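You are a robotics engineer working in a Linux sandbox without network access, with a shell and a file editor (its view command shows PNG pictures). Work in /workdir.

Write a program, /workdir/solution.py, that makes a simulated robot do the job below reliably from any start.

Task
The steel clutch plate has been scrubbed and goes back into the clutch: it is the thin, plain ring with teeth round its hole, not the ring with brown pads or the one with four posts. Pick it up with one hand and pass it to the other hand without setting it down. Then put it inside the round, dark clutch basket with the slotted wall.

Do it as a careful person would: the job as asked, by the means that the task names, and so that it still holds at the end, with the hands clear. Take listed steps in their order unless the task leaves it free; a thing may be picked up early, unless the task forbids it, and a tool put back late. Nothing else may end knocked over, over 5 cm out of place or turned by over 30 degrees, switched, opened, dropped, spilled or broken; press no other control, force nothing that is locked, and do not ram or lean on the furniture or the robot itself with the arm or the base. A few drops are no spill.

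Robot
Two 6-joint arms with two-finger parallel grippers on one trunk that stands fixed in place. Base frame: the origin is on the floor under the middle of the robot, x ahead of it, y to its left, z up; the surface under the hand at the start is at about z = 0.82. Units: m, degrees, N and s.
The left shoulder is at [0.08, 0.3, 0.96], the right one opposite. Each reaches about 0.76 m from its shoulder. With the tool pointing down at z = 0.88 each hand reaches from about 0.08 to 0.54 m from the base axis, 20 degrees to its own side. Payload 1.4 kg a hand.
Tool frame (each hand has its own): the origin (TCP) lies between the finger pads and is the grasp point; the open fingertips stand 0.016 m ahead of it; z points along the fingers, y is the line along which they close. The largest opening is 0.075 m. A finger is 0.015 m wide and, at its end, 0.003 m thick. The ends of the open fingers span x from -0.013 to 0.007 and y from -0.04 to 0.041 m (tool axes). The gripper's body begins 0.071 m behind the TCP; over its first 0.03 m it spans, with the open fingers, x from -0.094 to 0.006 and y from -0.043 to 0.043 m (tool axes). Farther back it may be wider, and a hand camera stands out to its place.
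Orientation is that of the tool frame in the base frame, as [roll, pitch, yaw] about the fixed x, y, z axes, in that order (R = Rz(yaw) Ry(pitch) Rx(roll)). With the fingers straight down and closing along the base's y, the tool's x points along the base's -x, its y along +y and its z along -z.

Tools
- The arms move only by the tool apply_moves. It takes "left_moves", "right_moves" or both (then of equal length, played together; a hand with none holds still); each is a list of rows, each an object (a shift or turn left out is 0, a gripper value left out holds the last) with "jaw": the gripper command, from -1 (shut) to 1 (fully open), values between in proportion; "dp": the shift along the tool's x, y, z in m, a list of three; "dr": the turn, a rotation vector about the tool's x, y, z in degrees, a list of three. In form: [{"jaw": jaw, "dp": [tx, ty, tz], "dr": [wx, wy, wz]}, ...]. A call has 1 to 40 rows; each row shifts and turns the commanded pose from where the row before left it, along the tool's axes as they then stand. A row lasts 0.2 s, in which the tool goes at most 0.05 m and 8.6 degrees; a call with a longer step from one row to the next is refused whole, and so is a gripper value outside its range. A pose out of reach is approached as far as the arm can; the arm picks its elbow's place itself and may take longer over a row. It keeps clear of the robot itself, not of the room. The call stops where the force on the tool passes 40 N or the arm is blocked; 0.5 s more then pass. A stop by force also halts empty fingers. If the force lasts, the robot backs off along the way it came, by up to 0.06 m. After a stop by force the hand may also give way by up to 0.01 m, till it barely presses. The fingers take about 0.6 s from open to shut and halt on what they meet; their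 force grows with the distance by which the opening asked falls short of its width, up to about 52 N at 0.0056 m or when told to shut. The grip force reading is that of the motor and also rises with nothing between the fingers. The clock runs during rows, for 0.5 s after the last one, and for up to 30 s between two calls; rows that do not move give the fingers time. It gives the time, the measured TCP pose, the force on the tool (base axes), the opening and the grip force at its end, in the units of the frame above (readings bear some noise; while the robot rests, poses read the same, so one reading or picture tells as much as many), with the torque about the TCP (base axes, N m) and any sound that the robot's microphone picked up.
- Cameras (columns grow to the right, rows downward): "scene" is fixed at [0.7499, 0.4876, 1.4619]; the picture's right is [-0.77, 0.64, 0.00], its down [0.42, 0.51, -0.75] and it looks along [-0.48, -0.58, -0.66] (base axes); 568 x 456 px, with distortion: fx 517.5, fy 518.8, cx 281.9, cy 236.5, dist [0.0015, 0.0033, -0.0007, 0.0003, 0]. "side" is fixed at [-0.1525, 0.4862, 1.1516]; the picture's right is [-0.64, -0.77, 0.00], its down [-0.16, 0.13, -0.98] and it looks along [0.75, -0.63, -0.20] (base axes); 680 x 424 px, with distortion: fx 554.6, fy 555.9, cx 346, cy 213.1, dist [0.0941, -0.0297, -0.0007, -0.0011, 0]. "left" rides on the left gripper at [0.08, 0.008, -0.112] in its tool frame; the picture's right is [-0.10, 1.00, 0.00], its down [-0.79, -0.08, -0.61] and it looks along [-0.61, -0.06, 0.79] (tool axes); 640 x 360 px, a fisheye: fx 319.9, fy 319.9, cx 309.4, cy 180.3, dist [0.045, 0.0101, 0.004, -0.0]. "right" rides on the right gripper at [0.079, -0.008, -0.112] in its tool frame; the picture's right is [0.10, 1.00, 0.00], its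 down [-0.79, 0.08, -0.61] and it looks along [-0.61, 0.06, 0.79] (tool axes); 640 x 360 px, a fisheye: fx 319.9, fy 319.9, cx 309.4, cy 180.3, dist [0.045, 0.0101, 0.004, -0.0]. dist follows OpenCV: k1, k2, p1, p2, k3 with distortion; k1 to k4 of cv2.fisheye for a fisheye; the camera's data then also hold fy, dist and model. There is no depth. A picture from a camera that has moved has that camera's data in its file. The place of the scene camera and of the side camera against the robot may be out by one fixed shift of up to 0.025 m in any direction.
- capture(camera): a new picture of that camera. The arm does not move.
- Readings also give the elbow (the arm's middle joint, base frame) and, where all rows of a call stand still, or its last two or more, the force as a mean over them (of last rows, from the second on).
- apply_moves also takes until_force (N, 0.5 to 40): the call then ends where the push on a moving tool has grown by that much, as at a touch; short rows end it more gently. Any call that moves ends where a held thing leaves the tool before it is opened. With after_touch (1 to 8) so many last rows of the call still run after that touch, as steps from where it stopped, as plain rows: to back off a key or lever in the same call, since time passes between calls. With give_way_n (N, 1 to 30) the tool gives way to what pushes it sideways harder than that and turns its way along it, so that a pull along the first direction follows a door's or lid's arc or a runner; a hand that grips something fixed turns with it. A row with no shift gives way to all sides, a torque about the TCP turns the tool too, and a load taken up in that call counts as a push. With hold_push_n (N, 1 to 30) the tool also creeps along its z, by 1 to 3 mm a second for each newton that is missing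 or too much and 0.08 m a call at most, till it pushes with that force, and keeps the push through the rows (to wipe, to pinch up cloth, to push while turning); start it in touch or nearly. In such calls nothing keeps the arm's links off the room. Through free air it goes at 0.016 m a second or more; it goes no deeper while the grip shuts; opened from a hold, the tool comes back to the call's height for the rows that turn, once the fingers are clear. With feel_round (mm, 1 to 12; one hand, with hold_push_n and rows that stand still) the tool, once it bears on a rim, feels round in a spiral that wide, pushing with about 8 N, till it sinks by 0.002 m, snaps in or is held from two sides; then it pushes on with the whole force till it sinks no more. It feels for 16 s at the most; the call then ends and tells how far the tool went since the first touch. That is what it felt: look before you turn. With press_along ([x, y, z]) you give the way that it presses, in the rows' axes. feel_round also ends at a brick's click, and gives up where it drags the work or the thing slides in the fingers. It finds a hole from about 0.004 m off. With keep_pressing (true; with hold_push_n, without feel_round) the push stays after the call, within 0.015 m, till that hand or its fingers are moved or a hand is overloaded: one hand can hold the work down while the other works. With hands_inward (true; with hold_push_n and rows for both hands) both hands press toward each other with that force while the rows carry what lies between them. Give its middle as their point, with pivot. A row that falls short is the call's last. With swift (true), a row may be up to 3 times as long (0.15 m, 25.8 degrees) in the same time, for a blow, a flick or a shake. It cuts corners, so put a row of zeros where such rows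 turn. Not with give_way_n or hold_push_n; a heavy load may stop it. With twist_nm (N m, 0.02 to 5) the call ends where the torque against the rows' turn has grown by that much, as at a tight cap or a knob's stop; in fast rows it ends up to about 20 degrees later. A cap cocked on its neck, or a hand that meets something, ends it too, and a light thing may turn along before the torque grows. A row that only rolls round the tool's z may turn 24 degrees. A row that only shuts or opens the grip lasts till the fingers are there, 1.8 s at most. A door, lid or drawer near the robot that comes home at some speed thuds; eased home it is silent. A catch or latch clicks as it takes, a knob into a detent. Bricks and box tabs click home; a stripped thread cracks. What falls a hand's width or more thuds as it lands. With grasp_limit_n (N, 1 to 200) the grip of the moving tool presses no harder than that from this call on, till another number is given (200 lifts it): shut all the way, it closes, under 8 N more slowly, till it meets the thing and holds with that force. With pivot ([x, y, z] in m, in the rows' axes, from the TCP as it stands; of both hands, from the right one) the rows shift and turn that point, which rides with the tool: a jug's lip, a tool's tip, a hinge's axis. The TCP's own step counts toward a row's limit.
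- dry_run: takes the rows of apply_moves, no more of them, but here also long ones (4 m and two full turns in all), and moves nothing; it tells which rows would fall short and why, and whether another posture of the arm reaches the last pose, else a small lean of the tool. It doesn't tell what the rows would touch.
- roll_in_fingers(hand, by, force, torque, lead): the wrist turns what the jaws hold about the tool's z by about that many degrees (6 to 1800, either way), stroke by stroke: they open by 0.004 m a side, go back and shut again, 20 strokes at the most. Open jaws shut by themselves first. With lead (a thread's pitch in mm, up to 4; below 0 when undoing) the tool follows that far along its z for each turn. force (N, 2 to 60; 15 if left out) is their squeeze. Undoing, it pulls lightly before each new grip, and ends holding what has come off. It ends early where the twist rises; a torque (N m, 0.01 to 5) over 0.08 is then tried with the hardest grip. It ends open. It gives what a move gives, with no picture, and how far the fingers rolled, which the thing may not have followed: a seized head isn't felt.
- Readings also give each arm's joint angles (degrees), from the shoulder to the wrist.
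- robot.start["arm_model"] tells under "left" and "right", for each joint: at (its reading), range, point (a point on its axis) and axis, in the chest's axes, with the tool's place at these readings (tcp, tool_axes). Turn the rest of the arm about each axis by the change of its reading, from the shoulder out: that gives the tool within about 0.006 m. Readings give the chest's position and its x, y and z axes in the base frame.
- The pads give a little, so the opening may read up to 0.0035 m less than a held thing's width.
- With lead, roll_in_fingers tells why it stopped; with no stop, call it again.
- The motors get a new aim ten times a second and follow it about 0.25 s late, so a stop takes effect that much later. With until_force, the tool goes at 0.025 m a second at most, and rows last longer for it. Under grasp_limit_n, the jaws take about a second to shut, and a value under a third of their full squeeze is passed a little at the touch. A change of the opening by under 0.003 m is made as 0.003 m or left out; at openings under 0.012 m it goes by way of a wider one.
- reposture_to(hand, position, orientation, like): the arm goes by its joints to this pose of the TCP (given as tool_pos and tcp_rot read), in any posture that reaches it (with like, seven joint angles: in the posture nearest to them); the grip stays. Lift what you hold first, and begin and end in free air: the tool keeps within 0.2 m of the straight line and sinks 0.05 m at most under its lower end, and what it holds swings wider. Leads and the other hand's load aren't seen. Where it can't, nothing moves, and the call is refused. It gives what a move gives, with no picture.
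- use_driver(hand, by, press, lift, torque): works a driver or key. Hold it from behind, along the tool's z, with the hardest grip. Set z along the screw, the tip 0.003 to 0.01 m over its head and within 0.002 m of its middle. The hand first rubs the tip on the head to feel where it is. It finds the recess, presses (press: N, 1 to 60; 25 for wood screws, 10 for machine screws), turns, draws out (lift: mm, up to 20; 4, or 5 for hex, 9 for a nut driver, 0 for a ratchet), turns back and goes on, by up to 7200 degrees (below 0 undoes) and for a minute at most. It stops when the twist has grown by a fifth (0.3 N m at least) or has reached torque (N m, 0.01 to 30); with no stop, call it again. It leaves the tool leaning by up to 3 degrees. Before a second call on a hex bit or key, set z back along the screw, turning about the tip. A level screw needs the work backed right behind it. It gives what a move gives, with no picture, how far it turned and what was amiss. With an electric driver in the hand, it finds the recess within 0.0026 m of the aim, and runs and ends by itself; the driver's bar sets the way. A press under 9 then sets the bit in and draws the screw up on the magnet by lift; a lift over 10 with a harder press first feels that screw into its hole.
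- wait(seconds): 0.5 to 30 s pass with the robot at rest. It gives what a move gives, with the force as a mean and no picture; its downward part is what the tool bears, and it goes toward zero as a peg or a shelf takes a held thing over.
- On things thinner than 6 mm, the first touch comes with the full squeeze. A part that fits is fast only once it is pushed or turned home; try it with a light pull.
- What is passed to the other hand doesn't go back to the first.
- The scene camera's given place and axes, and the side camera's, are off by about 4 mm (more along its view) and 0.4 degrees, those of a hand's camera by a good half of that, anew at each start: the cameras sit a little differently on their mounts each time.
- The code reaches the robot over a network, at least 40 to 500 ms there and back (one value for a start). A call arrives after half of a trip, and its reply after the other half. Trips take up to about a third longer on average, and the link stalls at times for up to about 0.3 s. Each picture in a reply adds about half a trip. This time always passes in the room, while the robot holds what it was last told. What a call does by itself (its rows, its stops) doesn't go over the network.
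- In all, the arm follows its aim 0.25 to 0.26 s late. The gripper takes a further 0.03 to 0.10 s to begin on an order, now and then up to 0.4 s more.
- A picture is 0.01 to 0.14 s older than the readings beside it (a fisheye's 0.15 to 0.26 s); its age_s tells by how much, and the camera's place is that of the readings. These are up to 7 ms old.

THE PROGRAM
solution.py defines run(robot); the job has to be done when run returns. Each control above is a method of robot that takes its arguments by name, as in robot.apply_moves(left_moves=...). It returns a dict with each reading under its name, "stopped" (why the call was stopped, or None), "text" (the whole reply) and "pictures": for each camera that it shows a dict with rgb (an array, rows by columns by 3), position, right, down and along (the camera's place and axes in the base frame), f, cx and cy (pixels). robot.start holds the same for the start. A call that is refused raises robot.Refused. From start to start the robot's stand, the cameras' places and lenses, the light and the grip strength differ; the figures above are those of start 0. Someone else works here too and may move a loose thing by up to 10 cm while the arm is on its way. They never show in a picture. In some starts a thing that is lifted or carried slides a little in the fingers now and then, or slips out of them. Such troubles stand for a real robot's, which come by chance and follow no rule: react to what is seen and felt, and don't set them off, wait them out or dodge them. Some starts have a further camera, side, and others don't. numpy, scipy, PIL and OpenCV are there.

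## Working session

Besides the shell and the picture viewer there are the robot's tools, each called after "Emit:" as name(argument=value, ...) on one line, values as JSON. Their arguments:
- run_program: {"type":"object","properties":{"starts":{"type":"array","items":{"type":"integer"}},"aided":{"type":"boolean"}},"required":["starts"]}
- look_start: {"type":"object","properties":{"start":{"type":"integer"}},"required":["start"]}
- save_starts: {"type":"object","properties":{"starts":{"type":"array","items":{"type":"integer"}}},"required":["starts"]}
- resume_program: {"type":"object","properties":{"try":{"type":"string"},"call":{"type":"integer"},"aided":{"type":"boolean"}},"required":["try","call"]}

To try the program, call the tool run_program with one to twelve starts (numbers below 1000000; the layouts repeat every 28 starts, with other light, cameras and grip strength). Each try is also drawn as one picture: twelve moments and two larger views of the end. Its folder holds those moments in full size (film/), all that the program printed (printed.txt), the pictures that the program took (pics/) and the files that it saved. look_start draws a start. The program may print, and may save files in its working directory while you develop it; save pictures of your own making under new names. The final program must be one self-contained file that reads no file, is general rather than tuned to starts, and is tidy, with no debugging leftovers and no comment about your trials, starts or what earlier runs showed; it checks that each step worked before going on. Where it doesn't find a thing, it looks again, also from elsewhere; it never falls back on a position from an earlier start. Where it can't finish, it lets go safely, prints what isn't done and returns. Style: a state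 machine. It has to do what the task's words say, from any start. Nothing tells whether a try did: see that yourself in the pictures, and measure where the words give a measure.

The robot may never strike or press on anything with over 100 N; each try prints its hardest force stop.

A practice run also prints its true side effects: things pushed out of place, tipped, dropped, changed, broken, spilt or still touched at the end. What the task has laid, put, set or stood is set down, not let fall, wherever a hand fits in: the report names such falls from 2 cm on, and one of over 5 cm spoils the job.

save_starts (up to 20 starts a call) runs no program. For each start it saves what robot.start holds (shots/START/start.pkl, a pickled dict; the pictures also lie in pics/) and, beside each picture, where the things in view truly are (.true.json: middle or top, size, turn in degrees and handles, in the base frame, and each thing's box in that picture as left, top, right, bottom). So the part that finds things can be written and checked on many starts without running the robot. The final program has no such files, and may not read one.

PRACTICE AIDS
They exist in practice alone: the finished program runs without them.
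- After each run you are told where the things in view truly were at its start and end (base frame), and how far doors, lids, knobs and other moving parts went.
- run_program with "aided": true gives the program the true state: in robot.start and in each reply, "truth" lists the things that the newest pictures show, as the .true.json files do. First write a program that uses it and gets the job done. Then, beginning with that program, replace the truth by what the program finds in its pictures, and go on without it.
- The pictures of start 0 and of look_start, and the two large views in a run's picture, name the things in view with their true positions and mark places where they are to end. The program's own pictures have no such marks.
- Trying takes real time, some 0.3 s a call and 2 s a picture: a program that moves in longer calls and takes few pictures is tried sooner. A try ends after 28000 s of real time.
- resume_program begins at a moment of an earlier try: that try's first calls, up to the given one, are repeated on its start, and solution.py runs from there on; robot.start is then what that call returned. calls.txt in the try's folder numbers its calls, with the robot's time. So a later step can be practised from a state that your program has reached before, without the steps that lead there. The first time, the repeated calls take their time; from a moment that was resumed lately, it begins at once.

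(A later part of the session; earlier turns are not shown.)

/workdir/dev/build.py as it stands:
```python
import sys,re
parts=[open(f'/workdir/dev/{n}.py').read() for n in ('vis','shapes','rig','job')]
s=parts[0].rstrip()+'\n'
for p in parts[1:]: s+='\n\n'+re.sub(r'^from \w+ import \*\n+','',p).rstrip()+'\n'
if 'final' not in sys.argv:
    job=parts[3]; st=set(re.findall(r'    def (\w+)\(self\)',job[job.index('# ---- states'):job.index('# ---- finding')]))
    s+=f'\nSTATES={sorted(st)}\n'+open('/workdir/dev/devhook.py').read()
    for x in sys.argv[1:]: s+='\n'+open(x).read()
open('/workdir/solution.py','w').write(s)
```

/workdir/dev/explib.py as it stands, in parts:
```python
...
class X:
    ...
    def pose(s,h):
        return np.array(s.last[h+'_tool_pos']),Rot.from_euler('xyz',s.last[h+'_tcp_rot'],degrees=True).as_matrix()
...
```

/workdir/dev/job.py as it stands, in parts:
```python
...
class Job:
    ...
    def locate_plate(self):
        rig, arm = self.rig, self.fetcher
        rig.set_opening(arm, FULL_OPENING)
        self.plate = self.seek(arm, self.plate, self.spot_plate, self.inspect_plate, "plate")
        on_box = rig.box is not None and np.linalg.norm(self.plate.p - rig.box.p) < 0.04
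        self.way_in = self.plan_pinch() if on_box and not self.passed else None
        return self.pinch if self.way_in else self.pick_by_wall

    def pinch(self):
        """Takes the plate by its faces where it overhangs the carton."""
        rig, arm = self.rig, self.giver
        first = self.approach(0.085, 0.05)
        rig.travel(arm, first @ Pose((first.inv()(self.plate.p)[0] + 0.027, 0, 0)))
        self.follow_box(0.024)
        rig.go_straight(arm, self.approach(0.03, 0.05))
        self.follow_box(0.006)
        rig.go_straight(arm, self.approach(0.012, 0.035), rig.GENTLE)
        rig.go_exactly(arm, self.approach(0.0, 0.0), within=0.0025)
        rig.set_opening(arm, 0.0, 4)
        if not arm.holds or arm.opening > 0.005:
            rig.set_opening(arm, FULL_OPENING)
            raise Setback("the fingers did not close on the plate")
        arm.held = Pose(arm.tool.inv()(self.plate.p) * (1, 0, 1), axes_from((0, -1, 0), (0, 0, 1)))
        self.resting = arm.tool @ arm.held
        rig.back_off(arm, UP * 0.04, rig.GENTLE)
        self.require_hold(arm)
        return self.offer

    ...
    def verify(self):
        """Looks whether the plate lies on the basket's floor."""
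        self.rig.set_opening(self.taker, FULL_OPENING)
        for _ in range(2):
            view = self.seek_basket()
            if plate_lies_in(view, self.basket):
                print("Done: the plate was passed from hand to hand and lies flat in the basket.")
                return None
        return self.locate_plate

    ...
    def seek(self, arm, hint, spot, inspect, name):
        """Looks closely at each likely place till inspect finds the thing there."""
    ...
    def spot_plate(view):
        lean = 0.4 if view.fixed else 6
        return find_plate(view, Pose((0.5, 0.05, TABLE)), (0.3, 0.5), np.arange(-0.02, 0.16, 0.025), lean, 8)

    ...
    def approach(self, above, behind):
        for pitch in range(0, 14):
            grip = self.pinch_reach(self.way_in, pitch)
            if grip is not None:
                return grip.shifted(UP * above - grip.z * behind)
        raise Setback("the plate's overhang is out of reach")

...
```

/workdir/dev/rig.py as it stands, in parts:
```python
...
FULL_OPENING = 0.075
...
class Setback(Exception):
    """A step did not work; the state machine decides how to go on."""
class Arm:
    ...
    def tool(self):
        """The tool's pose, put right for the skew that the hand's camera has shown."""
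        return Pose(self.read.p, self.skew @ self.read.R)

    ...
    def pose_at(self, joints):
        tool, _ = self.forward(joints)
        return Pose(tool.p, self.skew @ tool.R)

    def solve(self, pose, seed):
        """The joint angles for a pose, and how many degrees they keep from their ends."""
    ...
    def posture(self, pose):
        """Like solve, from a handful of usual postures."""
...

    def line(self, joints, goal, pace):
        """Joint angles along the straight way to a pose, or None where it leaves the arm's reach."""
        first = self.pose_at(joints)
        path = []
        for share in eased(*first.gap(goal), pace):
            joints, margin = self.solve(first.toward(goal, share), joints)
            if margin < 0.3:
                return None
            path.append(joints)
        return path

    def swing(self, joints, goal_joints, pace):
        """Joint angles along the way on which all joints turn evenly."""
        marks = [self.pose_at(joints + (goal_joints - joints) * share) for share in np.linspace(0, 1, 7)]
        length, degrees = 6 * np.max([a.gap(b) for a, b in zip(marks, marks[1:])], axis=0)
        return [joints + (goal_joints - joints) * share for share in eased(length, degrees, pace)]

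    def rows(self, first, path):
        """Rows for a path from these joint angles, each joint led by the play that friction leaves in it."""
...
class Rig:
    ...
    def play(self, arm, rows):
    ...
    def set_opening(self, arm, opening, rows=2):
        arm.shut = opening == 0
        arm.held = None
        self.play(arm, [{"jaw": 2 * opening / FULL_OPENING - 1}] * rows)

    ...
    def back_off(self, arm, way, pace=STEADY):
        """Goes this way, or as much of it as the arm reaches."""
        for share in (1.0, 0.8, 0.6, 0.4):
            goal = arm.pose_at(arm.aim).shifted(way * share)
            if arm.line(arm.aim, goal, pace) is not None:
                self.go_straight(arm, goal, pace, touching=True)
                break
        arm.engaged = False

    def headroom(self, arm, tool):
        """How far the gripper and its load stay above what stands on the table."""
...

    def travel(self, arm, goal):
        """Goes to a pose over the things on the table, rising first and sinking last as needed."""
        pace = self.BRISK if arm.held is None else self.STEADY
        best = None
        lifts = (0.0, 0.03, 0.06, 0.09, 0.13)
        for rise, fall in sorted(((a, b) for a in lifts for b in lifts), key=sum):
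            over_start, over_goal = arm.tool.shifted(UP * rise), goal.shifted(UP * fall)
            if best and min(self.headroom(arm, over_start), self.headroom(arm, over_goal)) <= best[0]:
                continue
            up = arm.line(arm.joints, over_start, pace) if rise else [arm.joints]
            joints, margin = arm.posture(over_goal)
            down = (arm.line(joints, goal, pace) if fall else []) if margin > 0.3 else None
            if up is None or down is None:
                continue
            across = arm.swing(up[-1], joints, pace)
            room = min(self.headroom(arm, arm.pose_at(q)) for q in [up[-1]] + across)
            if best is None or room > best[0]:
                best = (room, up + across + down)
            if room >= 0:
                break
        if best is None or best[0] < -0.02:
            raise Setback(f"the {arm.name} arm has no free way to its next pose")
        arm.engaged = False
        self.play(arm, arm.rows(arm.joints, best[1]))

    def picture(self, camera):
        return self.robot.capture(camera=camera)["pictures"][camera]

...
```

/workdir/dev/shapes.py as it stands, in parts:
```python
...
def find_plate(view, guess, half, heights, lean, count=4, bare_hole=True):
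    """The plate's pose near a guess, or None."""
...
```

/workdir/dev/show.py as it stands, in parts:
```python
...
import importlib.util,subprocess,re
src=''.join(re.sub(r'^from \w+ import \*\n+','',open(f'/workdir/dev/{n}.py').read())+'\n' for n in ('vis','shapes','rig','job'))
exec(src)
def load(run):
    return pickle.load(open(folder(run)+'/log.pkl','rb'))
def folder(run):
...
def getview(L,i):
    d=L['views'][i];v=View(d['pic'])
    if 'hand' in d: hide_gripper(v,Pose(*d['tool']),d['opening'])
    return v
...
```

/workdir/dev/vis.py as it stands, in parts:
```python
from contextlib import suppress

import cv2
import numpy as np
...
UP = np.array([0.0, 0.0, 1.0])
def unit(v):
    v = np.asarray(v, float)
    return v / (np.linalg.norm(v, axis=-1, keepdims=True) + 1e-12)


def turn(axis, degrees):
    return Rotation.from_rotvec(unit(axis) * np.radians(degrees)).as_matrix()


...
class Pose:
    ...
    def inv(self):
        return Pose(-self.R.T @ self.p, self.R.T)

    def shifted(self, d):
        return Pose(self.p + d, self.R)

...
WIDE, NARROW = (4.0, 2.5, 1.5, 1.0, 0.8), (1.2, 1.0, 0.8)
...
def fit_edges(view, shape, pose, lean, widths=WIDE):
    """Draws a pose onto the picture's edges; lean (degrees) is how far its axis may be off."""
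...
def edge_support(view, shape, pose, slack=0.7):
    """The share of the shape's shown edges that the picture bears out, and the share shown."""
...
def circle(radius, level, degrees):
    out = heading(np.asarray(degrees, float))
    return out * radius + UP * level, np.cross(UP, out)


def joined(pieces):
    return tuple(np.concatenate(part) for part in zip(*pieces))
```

```bash
cd /workdir; sed -n '/== hand_over/,$p' runs/009_start4/trace.txt | cut -c1-150 | head -42; for s in 3 5 6 7 8 9 10; do echo $s $(grep -B3 "== hand_over" runs/009_start$s/trace.txt | grep -o "intool.*\|w0.0[0-9]* g[0-9.]*" | tr '\n' ' ') '|' $(grep -B2 "== release" runs/009_start$s/trace.txt | grep -o "intool.*\|plate-in.*" | tr '\n' ' ') $(grep teeth-in runs/009_start$s/trace.txt | cut -d'(' -f2); done; grep -h "TEXT\|STOP" runs/009_*/trace.txt | sort | uniq -c
```

```text
== hand_over
#34 t63.3 l n3 [377.  43. 964.]  F[ 4. -1. -1.] w0.03 g0.1 JAW
#35 t65.2 l n5 [349.  88. 974.] err [1.1 0.5 6.2] 1.2 F[ 2. -1. -3.] w0.03 g0.0
#36 t70.4 l n22 [ 342.  300. 1006.] err [ 2.   0.2 -2.6] 0.2 F[-2. -1. -3.] w0.03 g0.0
== locate_basket
#37 t73.1 r n9 [445. -87. 942.] err [-0.6 -2.  -3.2] 1.1 F[-9. -6. -0.] w0.0296 g51.2
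  v9 Basket [ 528.8 -156.1  818.1] lean 0.4 sup [0.69 0.98] plate-in-basket [-89.7 106.6 117.8] tilt 16.8
== lower
#40 t82.0 r n29 [ 553. -158.  936.] err [-1.7  0.9  1.1] 0.6 F[-3. -0. -0.] w0.0296 g51.2
  v10 Plate [ 525.4 -160.1  908.5] lean 33.1 sup [0.88 0.75] teeth 0.42 clut 0.34 intool [ 1.8 37.7 11.9] n [ 0.16  0.08 -0.98]
  v10 Basket [ 533.3 -156.2  816.4] lean 0.6 sup [0.68 0.43] plate-in-basket [-7.9 -4.  92.1] tilt 32.8
#43 t87.0 r n11 [ 560. -149.  921.] err [ 1.7  2.1 -0.8] 0.6 F[-6. -3. -0.] w0.0296 g51.1
#44 t88.3 r n2 [ 559. -149.  921.] err [ 0.8  1.7 -1.4] 0.4 F[ 5.  2. -0.] w0.0296 g51.1
#45 t89.5 r n2 [ 557. -152.  923.] err [-0.9 -1.2  0.9] 0.3 F[-2. -1.  0.] w0.0296 g50.6
  v11 Plate [ 526.7 -156.8  898.7] lean 27.3 sup [0.93 0.75] teeth 0.91 clut 0.20 intool [ 2.2 37.7 10.7] n [ 0.19  0.07 -0.98]
  v11 Basket [ 532.3 -154.7  819.1] lean 0.8 sup [0.7  0.23] plate-in-basket [-5.6 -2.1 79.6] tilt 26.6
#48 t93.5 r n7 [ 557. -149.  897.] err [0.2 0.3 0.7] 0.2 F[1. 1. 0.] w0.0296 g51.2
  v12 Plate [ 527.1 -153.9  871.3] lean 27.2 sup [0.9  0.76] teeth 0.71 clut 0.18 intool [ 2.1 38.1 11.2] n [ 0.18  0.05 -0.98]
  v12 Basket [ 530.4 -152.3  819.6] lean 0.6 sup [0.65 0.46] plate-in-basket [-3.3 -1.5 51.7] tilt 27.2
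#51 t97.2 r n5 [ 557. -150.  881.] err [ 0.2 -2.   0.9] 0.9 F[-0.  1.  0.] w0.0296 g51.0
#52 t98.4 r n2 [ 557. -149.  878.] err [ 0.4 -0.5 -1.4] 0.3 F[-1.  0.  0.] w0.0296 g50.7
  v13 Plate [ 527.  -153.9  853.1] lean 27.5 sup [0.84 0.76] teeth 0.59 clut 0.14 intool [ 2.1 38.1 11.2] n [ 0.19  0.06 -0.98]
  v13 Basket [ 531.1 -154.6  819.9] lean 0.2 sup [0.68 0.65] plate-in-basket [-4.2  0.8 33.3] tilt 27.6
#55 t102.6 r n7 [ 560. -148.  871.] err [0.6 1.2 1. ] 0.9 F[-4. -0. -0.] w0.0296 g51.1
  v14 Plate [ 527.8 -154.   847.7] lean 23.0 sup [0.8  0.76] teeth 0.59 clut 0.22 intool [ 2.5 37.8 10.8] n [ 0.19  0.07 -0.98]
  v14 Basket [ 530.9 -155.2  820.2] lean 0.2 sup [0.69 0.71] plate-in-basket [-3.1  1.2 27.6] tilt 23.2
#58 t106.9 r n8 [ 563. -148.  861.] err [1.1 1.3 3.6] 0.4 F[-3. -1. -1.] w0.0296 g50.5
  v15 Plate [ 528.1 -153.7  843.3] lean 16.0 sup [0.82 0.76] teeth 0.79 clut 0.30 intool [ 2.3 37.8 10.2] n [ 0.17  0.07 -0.98]
  v15 Basket [ 531.1 -154.6  821.1] lean 0.2 sup [0.76 0.69] plate-in-basket [-3.   0.9 22.3] tilt 15.9
== release
#61 t110.8 r n4 [ 562. -149.  860.]  F[4. 3. 0.] w0.0355 g0.0 JAW
#62 t112.8 r n6 [ 560. -147.  879.] err [ 1.   0.2 -1.8] 0.4 F[-1. -1.  0.] w0.0355 g0.1
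== verify
#63 t114.3 r n2 [ 558. -146.  875.]  F[-0.  0. -1.] w0.0745 g0.1 JAW
Setback: the right arm has no free way to its next pose.
== regroup
#64 t116.5 l n3 [ 340.  300. 1009.] err [-0.9 -0.2  0. ] 0.1 F[-2.  0. -4.] w0.03 g0.1
== verify
#65 t117.8 r n2 [ 558. -146.  875.]  F[-0.  0. -2.] w0.0745 g0.0 JAW
Setback: the right arm has no free way to its next pose.
== regroup
#66 t120.0 l n3 [ 340.  300. 1009.] err [-0.7  0.  -0.1] 0.1 F[-2. -1. -1.] w0.03 g0.1
3 w0.054 g0.1 intool [-2.3 37.7 8.5] n [-0.01 0. -1. ] w0.0292 g57.1 | intool [-2.6 36.6 9.2] n [-0.16 0.04 -0.99] plate-in-basket [-3.6 -0.6 22.2] tilt 16.5 0.8, -2, -1)
5 w0.0539 g0.0 intool [-5.6 38.2 5.2] n [ 0. -0.01 -1. ] w0.0325 g56.2 | intool [-5.5 34.9 3.5] n [ 0.01 0.01 -1. ] plate-in-basket [-3.3 -0.2 22.4] tilt 16.0 0.79, 0, 2)
6 w0.054 g0.0 intool [-2.5 38.5 5.8] n [ 0. 0. -1.] w0.03 g56.0 | intool [-0.7 40.3 5.3] n [-0.04 0.04 -1. ] plate-in-basket [-4. -1.6 25.4] tilt 19.9 0.71, 1, 3)
7 w0.054 g0.0 intool [-1.8 37.8 6.9] n [ 0. -0.01 -1. ] w0.0294 g59.6 | intool [ 0.1 39.2 6.6] n [-0.12 0.03 -0.99] plate-in-basket [-2.3 -1.1 22.7] tilt 15.8 0.86, -2, 0)
8 w0.054 g0.1 intool [-4.5 37.8 5. ] n [-0.01 -0. -1. ] w0.0304 g51.8 | intool [ 0. 34.6 11.1] n [-0.05 0.14 -0.99] plate-in-basket [-2.2 -1.7 21.9] tilt 16.1 0.91, -3, -1)
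9 w0.0541 g0.0 intool [-3.5 37. 7.3] n [-0.01 -0. -1. ] w0.0314 g53.6 | intool [-3.6 39.9 6.8] n [-0.01 -0.01 -1. ] plate-in-basket [-1.8 -0.4 22.1] tilt 16.6 0.86, -3, 1)
10 w0.0538 g0.0 intool [-0.6 37.7 8.8] n [ 0. -0. -1.] w0.0293 g53.6 | intool [-1.9 39.7 5.7] n [-0.01 -0.02 -1. ] plate-in-basket [-2.8 0.9 22.8] tilt 16.5 0.72, -2, 4)
```

```bash
cd /workdir; for s in 3 7 8; do echo "-- $s"; sed -n '/== take/,/== release/p' runs/009_start$s/trace.txt | grep "Plate\|==\|JAW" | sed 's/\[[^]]*\] lean [0-9.]* //' | cut -c1-120; done
```

```text
-- 3
== take
#26 t43.6 r n2 [ 442. -155.  958.]  F[-1. -1. -1.] w0.054 g0.1 JAW
  v7 Plate sup [0.79 0.9 ] teeth 0.26 clut 0.22 intool [-17.2  40.1  90.5] n [-0.03  0.01 -1.  ]
  v8 Plate sup [0.77 0.87] teeth 0.69 clut 0.06 intool [-1.6 38.5 35.6] n [ 0.05 -0.02 -1.  ]
  v9 Plate sup [0.75 0.84] teeth 0.70 clut 0.08 intool [-2.3 37.7  8.5] n [-0.01  0.   -1.  ]
#36 t54.0 r n4 [429. -19. 968.]  F[-0. -1.  1.] w0.0292 g57.1 JAW
== hand_over
#37 t55.4 l n3 [379.  46. 966.]  F[ 2. -1. -2.] w0.0301 g0.0 JAW
== locate_basket
== lower
  v11 Plate sup [0.79 0.73] teeth 0.72 clut 0.31 intool [-3.5 36.6  9.8] n [-0.14  0.04 -0.99]
  v12 Plate sup [0.91 0.73] teeth 0.39 clut 0.30 intool [-3.6 37.  11.4] n [-0.16  0.02 -0.99]
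  v13 Plate sup [0.9  0.74] teeth 0.64 clut 0.29 intool [-3.5 37.4 11.8] n [-0.15  0.02 -0.99]
  v14 Plate sup [0.78 0.72] teeth 0.23 clut 0.38 intool [-1.6 36.   7.3] n [-0.2   0.04 -0.98]
  v15 Plate sup [0.68 0.72] teeth 0.62 clut 0.38 intool [-3.4 36.9 10.5] n [-0.14  0.04 -0.99]
  v16 Plate sup [0.66 0.72] teeth 0.69 clut 0.34 intool [-2.6 36.6  9.2] n [-0.16  0.04 -0.99]
== release
-- 7
== take
#22 t43.6 r n2 [ 454. -165.  978.]  F[-2. -1. -1.] w0.054 g0.1 JAW
  v5 Plate sup [0.74 0.9 ] teeth 0.26 clut 0.17 intool [-17.9  36.8  89.1] n [-0.03  0.03 -1.  ]
  v6 Plate sup [0.78 0.87] teeth 0.64 clut 0.10 intool [-4.9 38.9 38.6] n [ 0.03 -0.04 -1.  ]
  v7 Plate sup [0.75 0.84] teeth 0.57 clut 0.04 intool [-1.8 37.8  6.9] n [ 0.   -0.01 -1.  ]
#32 t56.3 r n4 [435. -17. 968.]  F[-3. -1.  1.] w0.0294 g59.6 JAW
== hand_over
#33 t57.8 l n3 [379.  46. 965.]  F[ 3. -1. -2.] w0.0301 g0.1 JAW
== locate_basket
== lower
  v9 Plate sup [0.76 0.73] teeth 0.76 clut 0.39 intool [-0.4 38.1  5.3] n [-0.1   0.05 -0.99]
  v10 Plate sup [0.88 0.75] teeth 0.69 clut 0.41 intool [-1.2 39.1  8. ] n [-0.09  0.02 -1.  ]
  v11 Plate sup [0.87 0.76] teeth 0.60 clut 0.41 intool [-1.3 40.2  9.7] n [-0.09  0.   -1.  ]
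  v12 Plate sup [0.8  0.75] teeth 0.63 clut 0.40 intool [-3.1 39.7 11.5] n [-0.09 -0.03 -1.  ]
  v13 Plate sup [0.69 0.74] teeth 0.40 clut 0.31 intool [ 1.4 38.8  4.6] n [-0.14  0.05 -0.99]
  v14 Plate sup [0.7  0.76] teeth 0.61 clut 0.44 intool [ 0.1 39.2  6.6] n [-0.12  0.03 -0.99]
== release
-- 8
== take
#22 t44.9 r n2 [ 423. -133.  984.]  F[ 2. -0.  1.] w0.054 g0.0 JAW
  v5 Plate sup [0.77 0.91] teeth 0.91 clut 0.22 intool [-16.2  40.7  99.9] n [ 0.02  0.02 -1.  ]
  v6 Plate sup [0.73 0.87] teeth 0.69 clut 0.11 intool [-4.9 40.3 38.2] n [ 0.02 -0.   -1.  ]
  v7 Plate sup [0.73 0.85] teeth 0.73 clut 0.11 intool [-0.1 38.6  9. ] n [-0.03 -0.02 -1.  ]
  v8 Plate sup [0.75 0.83] teeth 0.70 clut 0.08 intool [-4.5 37.8  5. ] n [-0.01 -0.   -1.  ]
#35 t60.3 r n4 [429. -15. 953.]  F[2. 1. 2.] w0.0304 g51.8 JAW
== hand_over
#36 t61.9 l n3 [376.  42. 963.]  F[ 1. -0. -4.] w0.0304 g0.3 JAW
== locate_basket
== lower
  v10 Plate sup [0.92 0.74] teeth 0.55 clut 0.34 intool [ 0.  35.1 12.1] n [-0.05  0.14 -0.99]
  v11 Plate sup [0.92 0.74] teeth 0.35 clut 0.24 intool [-0.2 35.6 12.6] n [-0.03  0.14 -0.99]
  v12 Plate sup [0.9  0.73] teeth 0.72 clut 0.29 intool [ 0.6 34.9 11. ] n [-0.03  0.15 -0.99]
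  v13 Plate sup [0.85 0.73] teeth 0.74 clut 0.30 intool [ 0.1 35.5 12.9] n [-0.04  0.14 -0.99]
  v14 Plate sup [0.84 0.73] teeth 0.79 clut 0.23 intool [ 0.7 34.9 11.3] n [-0.04  0.15 -0.99]
  v15 Plate sup [0.7  0.72] teeth 0.65 clut 0.20 intool [ 0.  34.6 11.1] n [-0.05  0.14 -0.99]
== release
```

```bash
cd /workdir; cat > /tmp/t.py <<'E'
import sys; sys.path.insert(0,'/workdir/dev')
from show import *
class PB(Plate):
    @classmethod
    def edges(cls, eye):
        points, tangents = circle(cls.RADIUS, np.sign(eye[2])*cls.THICKNESS/2, np.arange(0, 360, 2.5))
        facing = unit(eye - points)[:, :2] * unit(points[:, :2])
        facing = facing.sum(1) > 0.05
        return joined([(points,tangents),(points[facing]*(1,1,-1),tangents[facing])])
class PC(Plate):
    base=Plate
    @classmethod
    def edges(cls, eye):
        lv=np.sign(eye[2])*cls.THICKNESS/2;pitch=360/cls.TEETH;a=np.arange(cls.TEETH)[:,None]*pitch
        P=[cls.base.edges(eye),circle(cls.TOOTH_TIP,lv,(a+np.array([-.1,.1])*pitch).ravel()),circle(cls.TOOTH_ROOT,lv,(a+np.array([.4,.6])*pitch).ravel())]
        p,t=circle(.02585,lv,(a+np.array([-.25,.25])*pitch).ravel());P.append((p,unit(p*(1,1,0))))
        return joined(P)
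class PD(PC): base=PB
def toothed(v,S,p):
    c=[p@Pose(R=turn(UP,k*360/21/6)) for k in range(6)]
    c=[fit_edges(v,S,q,8,(1.5,1.2,1,.8)) for q in c]
    return max(c,key=lambda q:edge_support(v,S,q)[0])
res={}
for d in sorted(glob.glob('/workdir/runs/00[89]_*')):
    L=pickle.load(open(d+'/log.pkl','rb'));out={k:[] for k in 'ABCD'}
    fs=[f for f in L['fits'] if f[2]=='Plate' and f[1]=='find_plate' and f[5][1]==(0.015,0.015) and f[5][3]==8]
    for f in fs:
        v=getview(L,f[0]);T=Pose(*L['views'][f[0]]['tool']).inv();a=f[5]
        A=find_plate(v,Pose(*a[0]),*a[1:],**f[6])
        B=max([fit_edges(v,PB,A,8,w) for w in (WIDE,NARROW,(2.5,1.5,1,.8))],key=lambda q:edge_support(v,PB,q)[0])
        for k,p in (('A',A),('B',B),('C',toothed(v,PC,A)),('D',toothed(v,PD,A))):
            l=T@p;out[k].append(np.r_[l.p*1000,np.degrees(l.z[:2])])
    print(d[-10:],' '.join(k+str(np.std(out[k],0).round(1)) +f'{np.mean(out[k],0)[2]:.1f}' for k in out))
    for k in out: res.setdefault(k,[]).append(np.std(out[k],0))
for k in res: print(k,np.mean(res[k],0))
E
python3 /tmp/t.py
```

```text
008_start0 A[0.3 0.5 0.8 0.7 0.4]10.6 B[1.6 0.6 2.1 1.  1.4]10.2 C[0.4 0.4 0.7 0.7 0.4]11.0 D[0.5 0.5 0.8 0.6 0.5]10.8
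008_start1 A[0.3 0.1 0.7 0.4 0.5]8.9 B[0.6 0.4 0.7 0.3 0.7]9.7 C[0.2 0.3 0.6 0.7 0.6]9.7 D[0.2 0.2 0.6 0.6 0.6]9.6
008_start2 A[0.2 0.3 0.6 0.3 0.4]7.0 B[0.3 0.3 0.6 0.2 0.4]7.1 C[0.2 0.2 0.5 0.3 0.4]7.4 D[0.3 0.3 0.5 0.3 0.4]7.2
008_start3 A[0.6 0.4 0.4 0.7 0.4]9.9 B[0.5 0.3 0.5 0.2 0.5]10.1 C[0.3 0.2 0.3 0.5 0.5]10.3 D[0.3 0.2 0.3 0.4 0.5]10.2
09_start10 A[0.2 0.4 1.  0.1 0.7]5.8 B[0.2 0.4 0.8 0.2 0.6]6.5 C[0.2 0.2 0.6 0.7 0.6]6.6 D[0.2 0.3 0.6 0.3 0.6]6.5
009_start3 A[0.7 0.4 1.5 1.1 0.6]10.0 B[0.8 0.5 1.6 0.8 1. ]10.2 C[0.7 0.4 1.7 1.2 0.6]10.5 D[0.7 0.4 1.3 0.7 0.6]10.6
009_start4 A[0.2 0.2 0.5 0.7 0.4]11.0 B[0.2 0.4 0.4 0.4 1.2]11.1 C[0.2 0.2 0.4 0.5 0.5]11.4 D[0.2 0.2 0.4 0.5 0.5]11.4
009_start5 A[0.3 0.4 0.9 0.7 0.4]4.3 B[0.5 0.6 1.  1.1 0.4]4.4 C[0.1 0.3 0.4 0.2 0.4]4.8 D[0.1 0.3 0.4 0.2 0.4]4.7
009_start6 A[0.8 0.3 1.1 0.6 1.1]7.0 B[0.8 0.3 1.  0.8 1. ]7.1 C[0.3 0.2 0.6 0.5 0.5]7.4 D[0.3 0.2 0.6 0.4 0.4]7.1
009_start7 A[1.4 0.7 2.4 1.2 1.5]7.6 B[1.3 0.4 2.1 0.9 1.5]8.6 C[1.1 0.3 1.9 1.  1.1]8.9 D[1.1 0.3 1.8 0.8 1.2]8.9
009_start8 A[0.3 0.3 0.7 0.4 0.4]11.8 B[0.4 0.4 0.8 0.7 0.4]11.9 C[0.3 0.2 0.5 0.2 0.5]12.4 D[0.3 0.2 0.5 0.1 0.4]12.1
009_start9 A[0.3 1.5 3.5 0.7 1.9]5.8 B[0.5 1.4 3.4 1.3 1.9]6.1 C[0.5 1.9 3.9 0.4 2. ]6.1 D[0.2 1.1 3.4 1.6 2. ]6.2
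A [0.463  0.4664 1.1802 0.6196 0.729 ]
B [0.6421 0.5122 1.2385 0.6618 0.9207]
C [0.3712 0.3984 1.0079 0.5823 0.673 ]
D [0.3533 0.3493 0.938  0.5443 0.689 ]
```

```bash
cd /workdir/dev; python3 - <<'E'
s=open('rig.py').read()
s=s.replace('''    def line(self, joints, goal, pace):''','''    def leaned(self, pose):
        """The pose with the fingers leaned away from the shoulder as far as the arm needs to reach it."""
        axis = np.cross(pose.p - self.shoulder, UP)
        poses = (Pose(pose.p, turn(axis, degrees) @ pose.R) for degrees in (0, 4, 8, 12, 17, 24))
        return next((pose for pose in poses if self.solve(pose, self.joints)[1] > 2), pose)

    def line(self, joints, goal, pace):''')
s=s.replace("goal = arm.pose_at(arm.aim).shifted(way * share)","goal = arm.leaned(arm.pose_at(arm.aim).shifted(way * share))")
old=s[s.index("    def travel("):s.index("    def picture(")]
new='''    def travel(self, arm, goal):
        """Goes to a pose over the things on the table, rising first and sinking last as needed."""
        pace = self.BRISK if arm.held is None else self.STEADY
        lifts = (0.03, 0.06, 0.09, 0.13)
        starts = [arm.tool] + [arm.leaned(arm.tool.shifted(UP * lift)) for lift in lifts]
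        ends = [goal] + [arm.leaned(goal.shifted(UP * lift)) for lift in lifts]
        best_room, best_path = -0.02, None
        for start, end in sorted(product(starts, ends), key=lambda pair: pair[0].p[2] + pair[1].p[2]):
            if best_room >= 0 or min(self.headroom(arm, start), self.headroom(arm, end)) <= best_room:
                continue
            up = [arm.joints] if start is starts[0] else arm.line(arm.joints, start, pace)
            joints, margin = arm.posture(end)
            down = [] if end is goal else arm.line(joints, goal, pace)
            if margin > 0.3 and up is not None and down is not None:
                across = arm.swing(up[-1], joints, pace)
                room = min(self.headroom(arm, arm.pose_at(joints)) for joints in across)
                if room > best_room:
                    best_room, best_path = room, up + across + down
        if best_path is None:
            raise Setback(f"the {arm.name} arm has no free way to its next pose")
        arm.engaged = False
        self.play(arm, arm.rows(arm.joints, best_path))

'''
s=s.replace(old,new)
s=s.replace('''        return next((pose for pose in poses if self.solve(pose, self.joints)[1] > 2), pose)''','''        return next((leaning for leaning in poses if self.posture(leaning)[1] > 2), pose)''')
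open('rig.py','w').write(s)
s=open('vis.py').read()
s=s.replace("from contextlib import suppress\n","from contextlib import suppress\nfrom itertools import product\n",1)
open('vis.py','w').write(s)
s=open('job.py').read()
s=s.replace('''        self.rig.set_opening(self.taker, FULL_OPENING)
        for _ in range(2):''','''        for _ in range(2):''')
s=s.replace('''        rig.set_opening(arm, FULL_OPENING)
        self.plate = self.seek(''','''        self.plate = self.seek(''')
s=s.replace('''        first = self.approach(0.085, 0.05)
''','''        rig.set_opening(arm, FULL_OPENING)
        first = self.approach(0.085, 0.05)
''')
open('job.py','w').write(s)
E
python3 build.py
```

```text
(no output)
```

Emit:
run_program(starts=[4,11,12,13,14,15,16,17])

```text
start 4: the program ran to its end; ended at 127 s after 70 calls; force stops 0; side effects: none; picture: runs/010_start4/film.png
truly, at the start (base frame, m): steel clutch plate middle [0.57, 0.2, 0.931], turned 0.0 degrees; clutch basket top [0.53, -0.15, 0.825], turned 0.0 degrees; brake cable box middle [0.57, 0.2, 0.875], turned 90.0 degrees; clutch basket middle [0.53, -0.15, 0.84], turned 0.0 degrees; friction disc middle [0.628, 0.341, 0.828], turned 26.0 degrees; friction disc middle [0.628, 0.343, 0.825], turned 13.0 degrees; friction disc middle [0.628, 0.345, 0.822], turned 0.0 degrees; wash tray middle [0.668, -0.255, 0.847], turned 90.0 degrees; green nylon brush middle [0.648, -0.082, 0.83], turned 0.0 degrees; sprocket cover middle [0.661, -0.543, 0.834], turned 88.0 degrees; yellow wire brush middle [0.643, -0.039, 0.83], turned -8.0 degrees; red rag middle [0.678, 0.57, 0.823], its own corners [[0.582, 0.436, 0.821], [0.8, 0.47, 0.821], [0.771, 0.704, 0.821], [0.548, 0.673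, 0.821]], 99% lying open; clutch hub middle [0.768, 0.07, 0.837], turned 0.0 degrees
truly, at the end (base frame, m): steel clutch plate middle [0.532, -0.151, 0.826], turned 54.0 degrees; clutch basket top [0.533, -0.15, 0.825], turned 0.0 degrees; clutch basket middle [0.533, -0.15, 0.84], turned 0.0 degrees; wash tray middle [0.668, -0.255, 0.847], turned 90.0 degrees; green nylon brush middle [0.648, -0.082, 0.83], turned 0.0 degrees; yellow wire brush middle [0.643, -0.039, 0.83], turned -8.0 degrees; brake cable box middle [0.57, 0.2, 0.875], turned 90.0 degrees; friction disc middle [0.628, 0.341, 0.828], turned 26.0 degrees; friction disc middle [0.628, 0.343, 0.825], turned 13.0 degrees; friction disc middle [0.628, 0.345, 0.822], turned 0.0 degrees; oil dish middle [0.828, -0.07, 0.838], turned 0.0 degrees; clutch hub middle [0.768, 0.07, 0.837], turned 0.0 degrees; sprocket cover middle [0.661, -0.543, 0.834], turned 88.0 degrees; red cap middle [0.928, -0.19, 1.01], turned -90.0 degrees; purple-label oil bottle middle [0.928, -0.19, 0.919], turned -90.0 degrees
survey locate_plate pinch offer take hand_over locate_basket lower release verify [Done: the plate was passed from hand to hand and lies flat in the basket.]

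start 11: the program ran to its end; ended at 108 s after 69 calls; force stops 0; side effects: none; picture: runs/010_start11/film.png
truly, at the start (base frame, m): steel clutch plate middle [0.52, 0.25, 0.931], turned 0.0 degrees; clutch basket top [0.48, -0.1, 0.825], turned 0.0 degrees; brake cable box middle [0.52, 0.25, 0.875], turned 90.0 degrees; clutch basket middle [0.48, -0.1, 0.84], turned 0.0 degrees; wash tray middle [0.618, -0.205, 0.847], turned 90.0 degrees; sprocket cover middle [0.611, -0.493, 0.834], turned 88.0 degrees; friction disc middle [0.578, 0.391, 0.828], turned 26.0 degrees; friction disc middle [0.578, 0.393, 0.825], turned 13.0 degrees; friction disc middle [0.578, 0.395, 0.822], turned 0.0 degrees; green nylon brush middle [0.598, -0.032, 0.83], turned 0.0 degrees; yellow wire brush middle [0.593, 0.011, 0.83], turned -8.0 degrees; clutch hub middle [0.718, 0.12, 0.837], turned 0.0 degrees
truly, at the end (base frame, m): steel clutch plate middle [0.482, -0.097, 0.826], turned 48.0 degrees; clutch basket top [0.483, -0.097, 0.825], turned -3.0 degrees; clutch basket middle [0.483, -0.097, 0.84], turned -3.0 degrees; wash tray middle [0.618, -0.205, 0.847], turned 90.0 degrees; green nylon brush middle [0.604, -0.032, 0.83], turned 0.0 degrees; brake cable box middle [0.52, 0.25, 0.875], turned 90.0 degrees; yellow wire brush middle [0.593, 0.011, 0.83], turned -8.0 degrees; friction disc middle [0.578, 0.391, 0.828], turned 26.0 degrees; friction disc middle [0.578, 0.393, 0.825], turned 13.0 degrees; friction disc middle [0.578, 0.395, 0.822], turned 0.0 degrees; oil dish middle [0.778, -0.02, 0.838], turned 0.0 degrees; clutch hub middle [0.718, 0.12, 0.837], turned 0.0 degrees; sprocket cover middle [0.611, -0.493, 0.834],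 turned 88.0 degrees; purple-label oil bottle middle [0.878, -0.14, 0.919], turned -90.0 degrees; red cap middle [0.878, -0.14, 1.01], turned -90.0 degrees
survey locate_plate pinch offer take hand_over locate_basket lower release verify [Done: the plate was passed from hand to hand and lies flat in the basket.]

start 12: the program ran to its end; ended at 110 s after 64 calls; force stops 0; side effects: none; picture: runs/010_start12/film.png
truly, at the start (base frame, m): steel clutch plate middle [0.52, 0.2, 0.931], turned 0.0 degrees; clutch basket top [0.48, -0.15, 0.825], turned 0.0 degrees; brake cable box middle [0.52, 0.2, 0.875], turned 90.0 degrees; clutch basket middle [0.48, -0.15, 0.84], turned 0.0 degrees; friction disc middle [0.578, 0.341, 0.828], turned 26.0 degrees; friction disc middle [0.578, 0.343, 0.825], turned 13.0 degrees; friction disc middle [0.578, 0.345, 0.822], turned 0.0 degrees; wash tray middle [0.618, -0.255, 0.847], turned 90.0 degrees; left workbench drawer middle [0.521, 0.418, 0.678], slid to 0.0 (shut 0.0, open 0.545); green nylon brush middle [0.598, -0.082, 0.83], turned 0.0 degrees; sprocket cover middle [0.611, -0.543, 0.834], turned 88.0 degrees; yellow wire brush middle [0.593, -0.039, 0.83], turned -8.0 degrees; red rag middle [0.628, 0.57, 0.823], its own corners [[0.532, 0.436, 0.821], [0.75, 0.47, 0.821], [0.721, 0.704, 0.821], [0.498, 0.673, 0.821]], 99% lying open; clutch hub middle [0.718, 0.07, 0.837], turned 0.0 degrees; oil dish middle [0.778, -0.07, 0.838], turned 0.0 degrees
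truly, at the end (base frame, m): steel clutch plate middle [0.481, -0.15, 0.826], turned 52.0 degrees; clutch basket top [0.482, -0.15, 0.825], turned 0.0 degrees; clutch basket middle [0.482, -0.15, 0.84], turned 0.0 degrees; wash tray middle [0.618, -0.255, 0.847], turned 90.0 degrees; green nylon brush middle [0.598, -0.082, 0.83], turned 0.0 degrees; yellow wire brush middle [0.593, -0.039, 0.83], turned -8.0 degrees; brake cable box middle [0.52, 0.2, 0.875], turned 90.0 degrees; friction disc middle [0.578, 0.341, 0.828], turned 26.0 degrees; friction disc middle [0.578, 0.343, 0.825], turned 13.0 degrees; friction disc middle [0.578, 0.345, 0.822], turned 0.0 degrees; oil dish middle [0.778, -0.07, 0.838], turned 0.0 degrees; clutch hub middle [0.718, 0.07, 0.837], turned 0.0 degrees; left workbench drawer middle [0.521, 0.418, 0.678], slid to 0.0 (shut 0.0, open 0.545); sprocket cover middle [0.611, -0.543, 0.834], turned 88.0 degrees; red rag middle [0.628, 0.57, 0.823], its own corners [[0.532, 0.436, 0.821], [0.75, 0.47, 0.821], [0.721, 0.704, 0.821], [0.498, 0.673, 0.821]], 99% lying open; purple-label oil bottle middle [0.878, -0.19, 0.919], turned -90.0 degrees
truly, parts that move: left workbench drawer slides from 0 (shut) to 545 (open) mm: 0 at the start, 0 to 0 on the way, 0 at the end
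survey locate_plate pinch offer take hand_over locate_basket lower release verify [Done: the plate was passed from hand to hand and lies flat in the basket.]

start 13: the program ran to its end; ended at 103 s after 69 calls; force stops 0; side effects: none; picture: runs/010_start13/film.png
truly, at the start (base frame, m): steel clutch plate middle [0.57, 0.2, 0.931], turned 0.0 degrees; clutch basket top [0.53, -0.15, 0.825], turned 0.0 degrees; brake cable box middle [0.57, 0.2, 0.875], turned 90.0 degrees; clutch basket middle [0.53, -0.15, 0.84], turned 0.0 degrees; friction disc middle [0.628, 0.341, 0.828], turned 26.0 degrees; friction disc middle [0.628, 0.343, 0.825], turned 13.0 degrees; friction disc middle [0.628, 0.345, 0.822], turned 0.0 degrees; wash tray middle [0.668, -0.255, 0.847], turned 90.0 degrees; green nylon brush middle [0.648, -0.082, 0.83], turned 0.0 degrees; sprocket cover middle [0.661, -0.543, 0.834], turned 88.0 degrees; yellow wire brush middle [0.643, -0.039, 0.83], turned -8.0 degrees; red rag middle [0.678, 0.57, 0.823], its own corners [[0.582, 0.436, 0.821], [0.8, 0.47, 0.821], [0.771, 0.704, 0.821], [0.548, 0.673, 0.821]], 99% lying open; clutch hub middle [0.768, 0.07, 0.837], turned 0.0 degrees
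truly, at the end (base frame, m): steel clutch plate middle [0.53, -0.151, 0.826], turned 42.0 degrees; clutch basket top [0.531, -0.15, 0.825], turned 0.0 degrees; clutch basket middle [0.531, -0.15, 0.84], turned 0.0 degrees; green nylon brush middle [0.648, -0.082, 0.83], turned 0.0 degrees; wash tray middle [0.668, -0.255, 0.847], turned 90.0 degrees; yellow wire brush middle [0.643, -0.039, 0.83], turned -8.0 degrees; brake cable box middle [0.57, 0.2, 0.875], turned 90.0 degrees; friction disc middle [0.628, 0.341, 0.828], turned 26.0 degrees; friction disc middle [0.628, 0.343, 0.825], turned 13.0 degrees; friction disc middle [0.628, 0.345, 0.822], turned 0.0 degrees; oil dish middle [0.828, -0.07, 0.838], turned 0.0 degrees; clutch hub middle [0.768, 0.07, 0.837], turned 0.0 degrees; sprocket cover middle [0.661, -0.543, 0.834], turned 88.0 degrees; red cap middle [0.928, -0.19, 1.01], turned -90.0 degrees; purple-label oil bottle middle [0.928, -0.19, 0.919], turned -90.0 degrees
survey locate_plate pinch offer take hand_over locate_basket lower release verify [Done: the plate was passed from hand to hand and lies flat in the basket.]

start 14: the program ran to its end; ended at 122 s after 67 calls; force stops 0; side effects: none; picture: runs/010_start14/film.png
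truly, at the start (base frame, m): steel clutch plate middle [0.52, 0.25, 0.931], turned 0.0 degrees; clutch basket top [0.48, -0.1, 0.825], turned 0.0 degrees; brake cable box middle [0.52, 0.25, 0.875], turned 90.0 degrees; clutch basket middle [0.48, -0.1, 0.84], turned 0.0 degrees; wash tray middle [0.618, -0.205, 0.847], turned 90.0 degrees; sprocket cover middle [0.611, -0.493, 0.834], turned 88.0 degrees; friction disc middle [0.578, 0.391, 0.828], turned 26.0 degrees; friction disc middle [0.578, 0.393, 0.825], turned 13.0 degrees; friction disc middle [0.578, 0.395, 0.822], turned 0.0 degrees; green nylon brush middle [0.598, -0.032, 0.83], turned 0.0 degrees; yellow wire brush middle [0.593, 0.011, 0.83], turned -8.0 degrees
truly, at the end (base frame, m): steel clutch plate middle [0.48, -0.1, 0.826], turned 59.0 degrees; clutch basket top [0.481, -0.1, 0.825], turned 0.0 degrees; clutch basket middle [0.481, -0.1, 0.84], turned 0.0 degrees; wash tray middle [0.618, -0.205, 0.847], turned 90.0 degrees; brake cable box middle [0.52, 0.25, 0.875], turned 90.0 degrees; green nylon brush middle [0.598, -0.032, 0.83], turned 0.0 degrees; yellow wire brush middle [0.593, 0.011, 0.83], turned -8.0 degrees; friction disc middle [0.578, 0.391, 0.828], turned 26.0 degrees; friction disc middle [0.578, 0.393, 0.825], turned 13.0 degrees; friction disc middle [0.578, 0.395, 0.822], turned 0.0 degrees; oil dish middle [0.778, -0.02, 0.838], turned 0.0 degrees; clutch hub middle [0.718, 0.12, 0.837], turned 0.0 degrees; sprocket cover middle [0.611, -0.493, 0.834], turned 88.0 degrees; red cap middle [0.878, -0.14, 1.01], turned -90.0 degrees; purple-label oil bottle middle [0.878, -0.14, 0.919], turned -90.0 degrees
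survey locate_plate pinch offer take hand_over locate_basket lower release verify [Done: the plate was passed from hand to hand and lies flat in the basket.]

start 15: the program ran to its end; ended at 104 s after 67 calls; force stops 0; side effects: none; picture: runs/010_start15/film.png
truly, at the start (base frame, m): steel clutch plate middle [0.52, 0.2, 0.931], turned 0.0 degrees; clutch basket top [0.48, -0.15, 0.825], turned 0.0 degrees; brake cable box middle [0.52, 0.2, 0.875], turned 90.0 degrees; clutch basket middle [0.48, -0.15, 0.84], turned 0.0 degrees; friction disc middle [0.578, 0.341, 0.828], turned 26.0 degrees; friction disc middle [0.578, 0.343, 0.825], turned 13.0 degrees; friction disc middle [0.578, 0.345, 0.822], turned 0.0 degrees; wash tray middle [0.618, -0.255, 0.847], turned 90.0 degrees; green nylon brush middle [0.598, -0.082, 0.83], turned 0.0 degrees; sprocket cover middle [0.611, -0.543, 0.834], turned 88.0 degrees; yellow wire brush middle [0.593, -0.039, 0.83], turned -8.0 degrees; red rag middle [0.628, 0.57, 0.823], its own corners [[0.532, 0.436, 0.821], [0.75, 0.47, 0.821], [0.721, 0.704, 0.821], [0.498, 0.673, 0.821]], 99% lying open; clutch hub middle [0.718, 0.07, 0.837], turned 0.0 degrees; clutch bolt middle [0.839, 0.225, 0.828], turned -12.0 degrees; oil dish middle [0.778, -0.07, 0.838], turned 0.0 degrees
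truly, at the end (base frame, m): steel clutch plate middle [0.481, -0.15, 0.826], turned 55.0 degrees; clutch basket top [0.482, -0.15, 0.825], turned 0.0 degrees; clutch basket middle [0.482, -0.15, 0.84], turned 0.0 degrees; wash tray middle [0.618, -0.255, 0.847], turned 90.0 degrees; green nylon brush middle [0.598, -0.082, 0.83], turned 0.0 degrees; yellow wire brush middle [0.593, -0.039, 0.83], turned -8.0 degrees; brake cable box middle [0.52, 0.2, 0.875], turned 90.0 degrees; friction disc middle [0.578, 0.341, 0.828], turned 26.0 degrees; friction disc middle [0.578, 0.343, 0.825], turned 13.0 degrees; friction disc middle [0.578, 0.345, 0.822], turned 0.0 degrees; oil dish middle [0.778, -0.07, 0.838], turned 0.0 degrees; clutch hub middle [0.718, 0.07, 0.837], turned 0.0 degrees; sprocket cover middle [0.611, -0.543, 0.834], turned 88.0 degrees; red rag middle [0.628, 0.57, 0.823], its own corners [[0.532, 0.436, 0.821], [0.75, 0.47, 0.821], [0.721, 0.704, 0.821], [0.498, 0.673, 0.821]], 99% lying open; red cap middle [0.878, -0.19, 1.01], turned -90.0 degrees; purple-label oil bottle middle [0.878, -0.19, 0.919], turned -90.0 degrees
survey locate_plate pinch offer take hand_over locate_basket lower release verify [Done: the plate was passed from hand to hand and lies flat in the basket.]

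start 16: the program ran to its end; ended at 137 s after 80 calls; force stops 0; side effects: none; picture: runs/010_start16/film.png
truly, at the start (base frame, m): steel clutch plate middle [0.57, 0.2, 0.931], turned 0.0 degrees; clutch basket top [0.53, -0.15, 0.825], turned 0.0 degrees; brake cable box middle [0.57, 0.2, 0.875], turned 90.0 degrees; clutch basket middle [0.53, -0.15, 0.84], turned 0.0 degrees; friction disc middle [0.628, 0.341, 0.828], turned 26.0 degrees; friction disc middle [0.628, 0.343, 0.825], turned 13.0 degrees; friction disc middle [0.628, 0.345, 0.822], turned 0.0 degrees; wash tray middle [0.668, -0.255, 0.847], turned 90.0 degrees; green nylon brush middle [0.648, -0.082, 0.83], turned 0.0 degrees; sprocket cover middle [0.661, -0.543, 0.834], turned 88.0 degrees; yellow wire brush middle [0.643, -0.039, 0.83], turned -8.0 degrees; red rag middle [0.678, 0.57, 0.823], its own corners [[0.582, 0.436, 0.821], [0.8, 0.47, 0.821], [0.771, 0.704, 0.821], [0.548, 0.673, 0.821]], 99% lying open; clutch hub middle [0.768, 0.07, 0.837], turned 0.0 degrees
truly, at the end (base frame, m): steel clutch plate middle [0.528, -0.143, 0.826], turned 49.0 degrees; clutch basket top [0.529, -0.144, 0.825], turned 0.0 degrees; clutch basket middle [0.529, -0.144, 0.84], turned 0.0 degrees; green nylon brush middle [0.648, -0.08, 0.83], turned -1.0 degrees; wash tray middle [0.668, -0.255, 0.847], turned 90.0 degrees; yellow wire brush middle [0.643, -0.039, 0.83], turned -8.0 degrees; brake cable box middle [0.57, 0.2, 0.875], turned 90.0 degrees; friction disc middle [0.628, 0.341, 0.828], turned 26.0 degrees; friction disc middle [0.628, 0.343, 0.825], turned 13.0 degrees; friction disc middle [0.628, 0.345, 0.822], turned 0.0 degrees; oil dish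 middle [0.828, -0.07, 0.838], turned 0.0 degrees; clutch hub middle [0.768, 0.07, 0.837], turned 0.0 degrees; sprocket cover middle [0.661, -0.543, 0.834], turned 88.0 degrees; red cap middle [0.928, -0.19, 1.01], turned -90.0 degrees; purple-label oil bottle middle [0.928, -0.19, 0.919], turned -90.0 degrees
survey locate_plate pinch offer take hand_over locate_basket lower [Setback: the basket is not where it was.] regroup locate_basket lower release verify [Done: the plate was passed from hand to hand and lies flat in the basket.]

start 17: the program ran to its end; ended at 113 s after 63 calls; force stops 0; side effects: none; picture: runs/010_start17/film.png
truly, at the start (base frame, m): steel clutch plate middle [0.52, 0.25, 0.931], turned 0.0 degrees; clutch basket top [0.48, -0.1, 0.825], turned 0.0 degrees; brake cable box middle [0.52, 0.25, 0.875], turned 90.0 degrees; clutch basket middle [0.48, -0.1, 0.84], turned 0.0 degrees; wash tray middle [0.618, -0.205, 0.847], turned 90.0 degrees; sprocket cover middle [0.611, -0.493, 0.834], turned 88.0 degrees; friction disc middle [0.578, 0.391, 0.828], turned 26.0 degrees; friction disc middle [0.578, 0.393, 0.825], turned 13.0 degrees; friction disc middle [0.578, 0.395, 0.822], turned 0.0 degrees; green nylon brush middle [0.598, -0.032, 0.83], turned 0.0 degrees; yellow wire brush middle [0.593, 0.011, 0.83], turned -8.0 degrees
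truly, at the end (base frame, m): steel clutch plate middle [0.48, -0.099, 0.826], turned 68.0 degrees; clutch basket top [0.481, -0.1, 0.825], turned 0.0 degrees; clutch basket middle [0.481, -0.1, 0.84], turned 0.0 degrees; green nylon brush middle [0.598, -0.032, 0.83], turned 0.0 degrees; wash tray middle [0.618, -0.205, 0.847], turned 90.0 degrees; brake cable box middle [0.52, 0.25, 0.875], turned 90.0 degrees; yellow wire brush middle [0.593, 0.011, 0.83], turned -8.0 degrees; friction disc middle [0.578, 0.391, 0.828], turned 26.0 degrees; friction disc middle [0.578, 0.393, 0.825], turned 13.0 degrees; friction disc middle [0.578, 0.395, 0.822], turned 0.0 degrees; oil dish middle [0.778, -0.02, 0.838], turned 0.0 degrees; clutch hub middle [0.718, 0.12, 0.837], turned 0.0 degrees; sprocket cover middle [0.611, -0.493, 0.834], turned 88.0 degrees; red cap middle [0.878, -0.14, 1.01], turned -90.0 degrees; purple-label oil bottle middle [0.878, -0.14, 0.919], turned -90.0 degrees
survey locate_plate pinch offer take hand_over locate_basket lower release verify [Done: the plate was passed from hand to hand and lies flat in the basket.]
```

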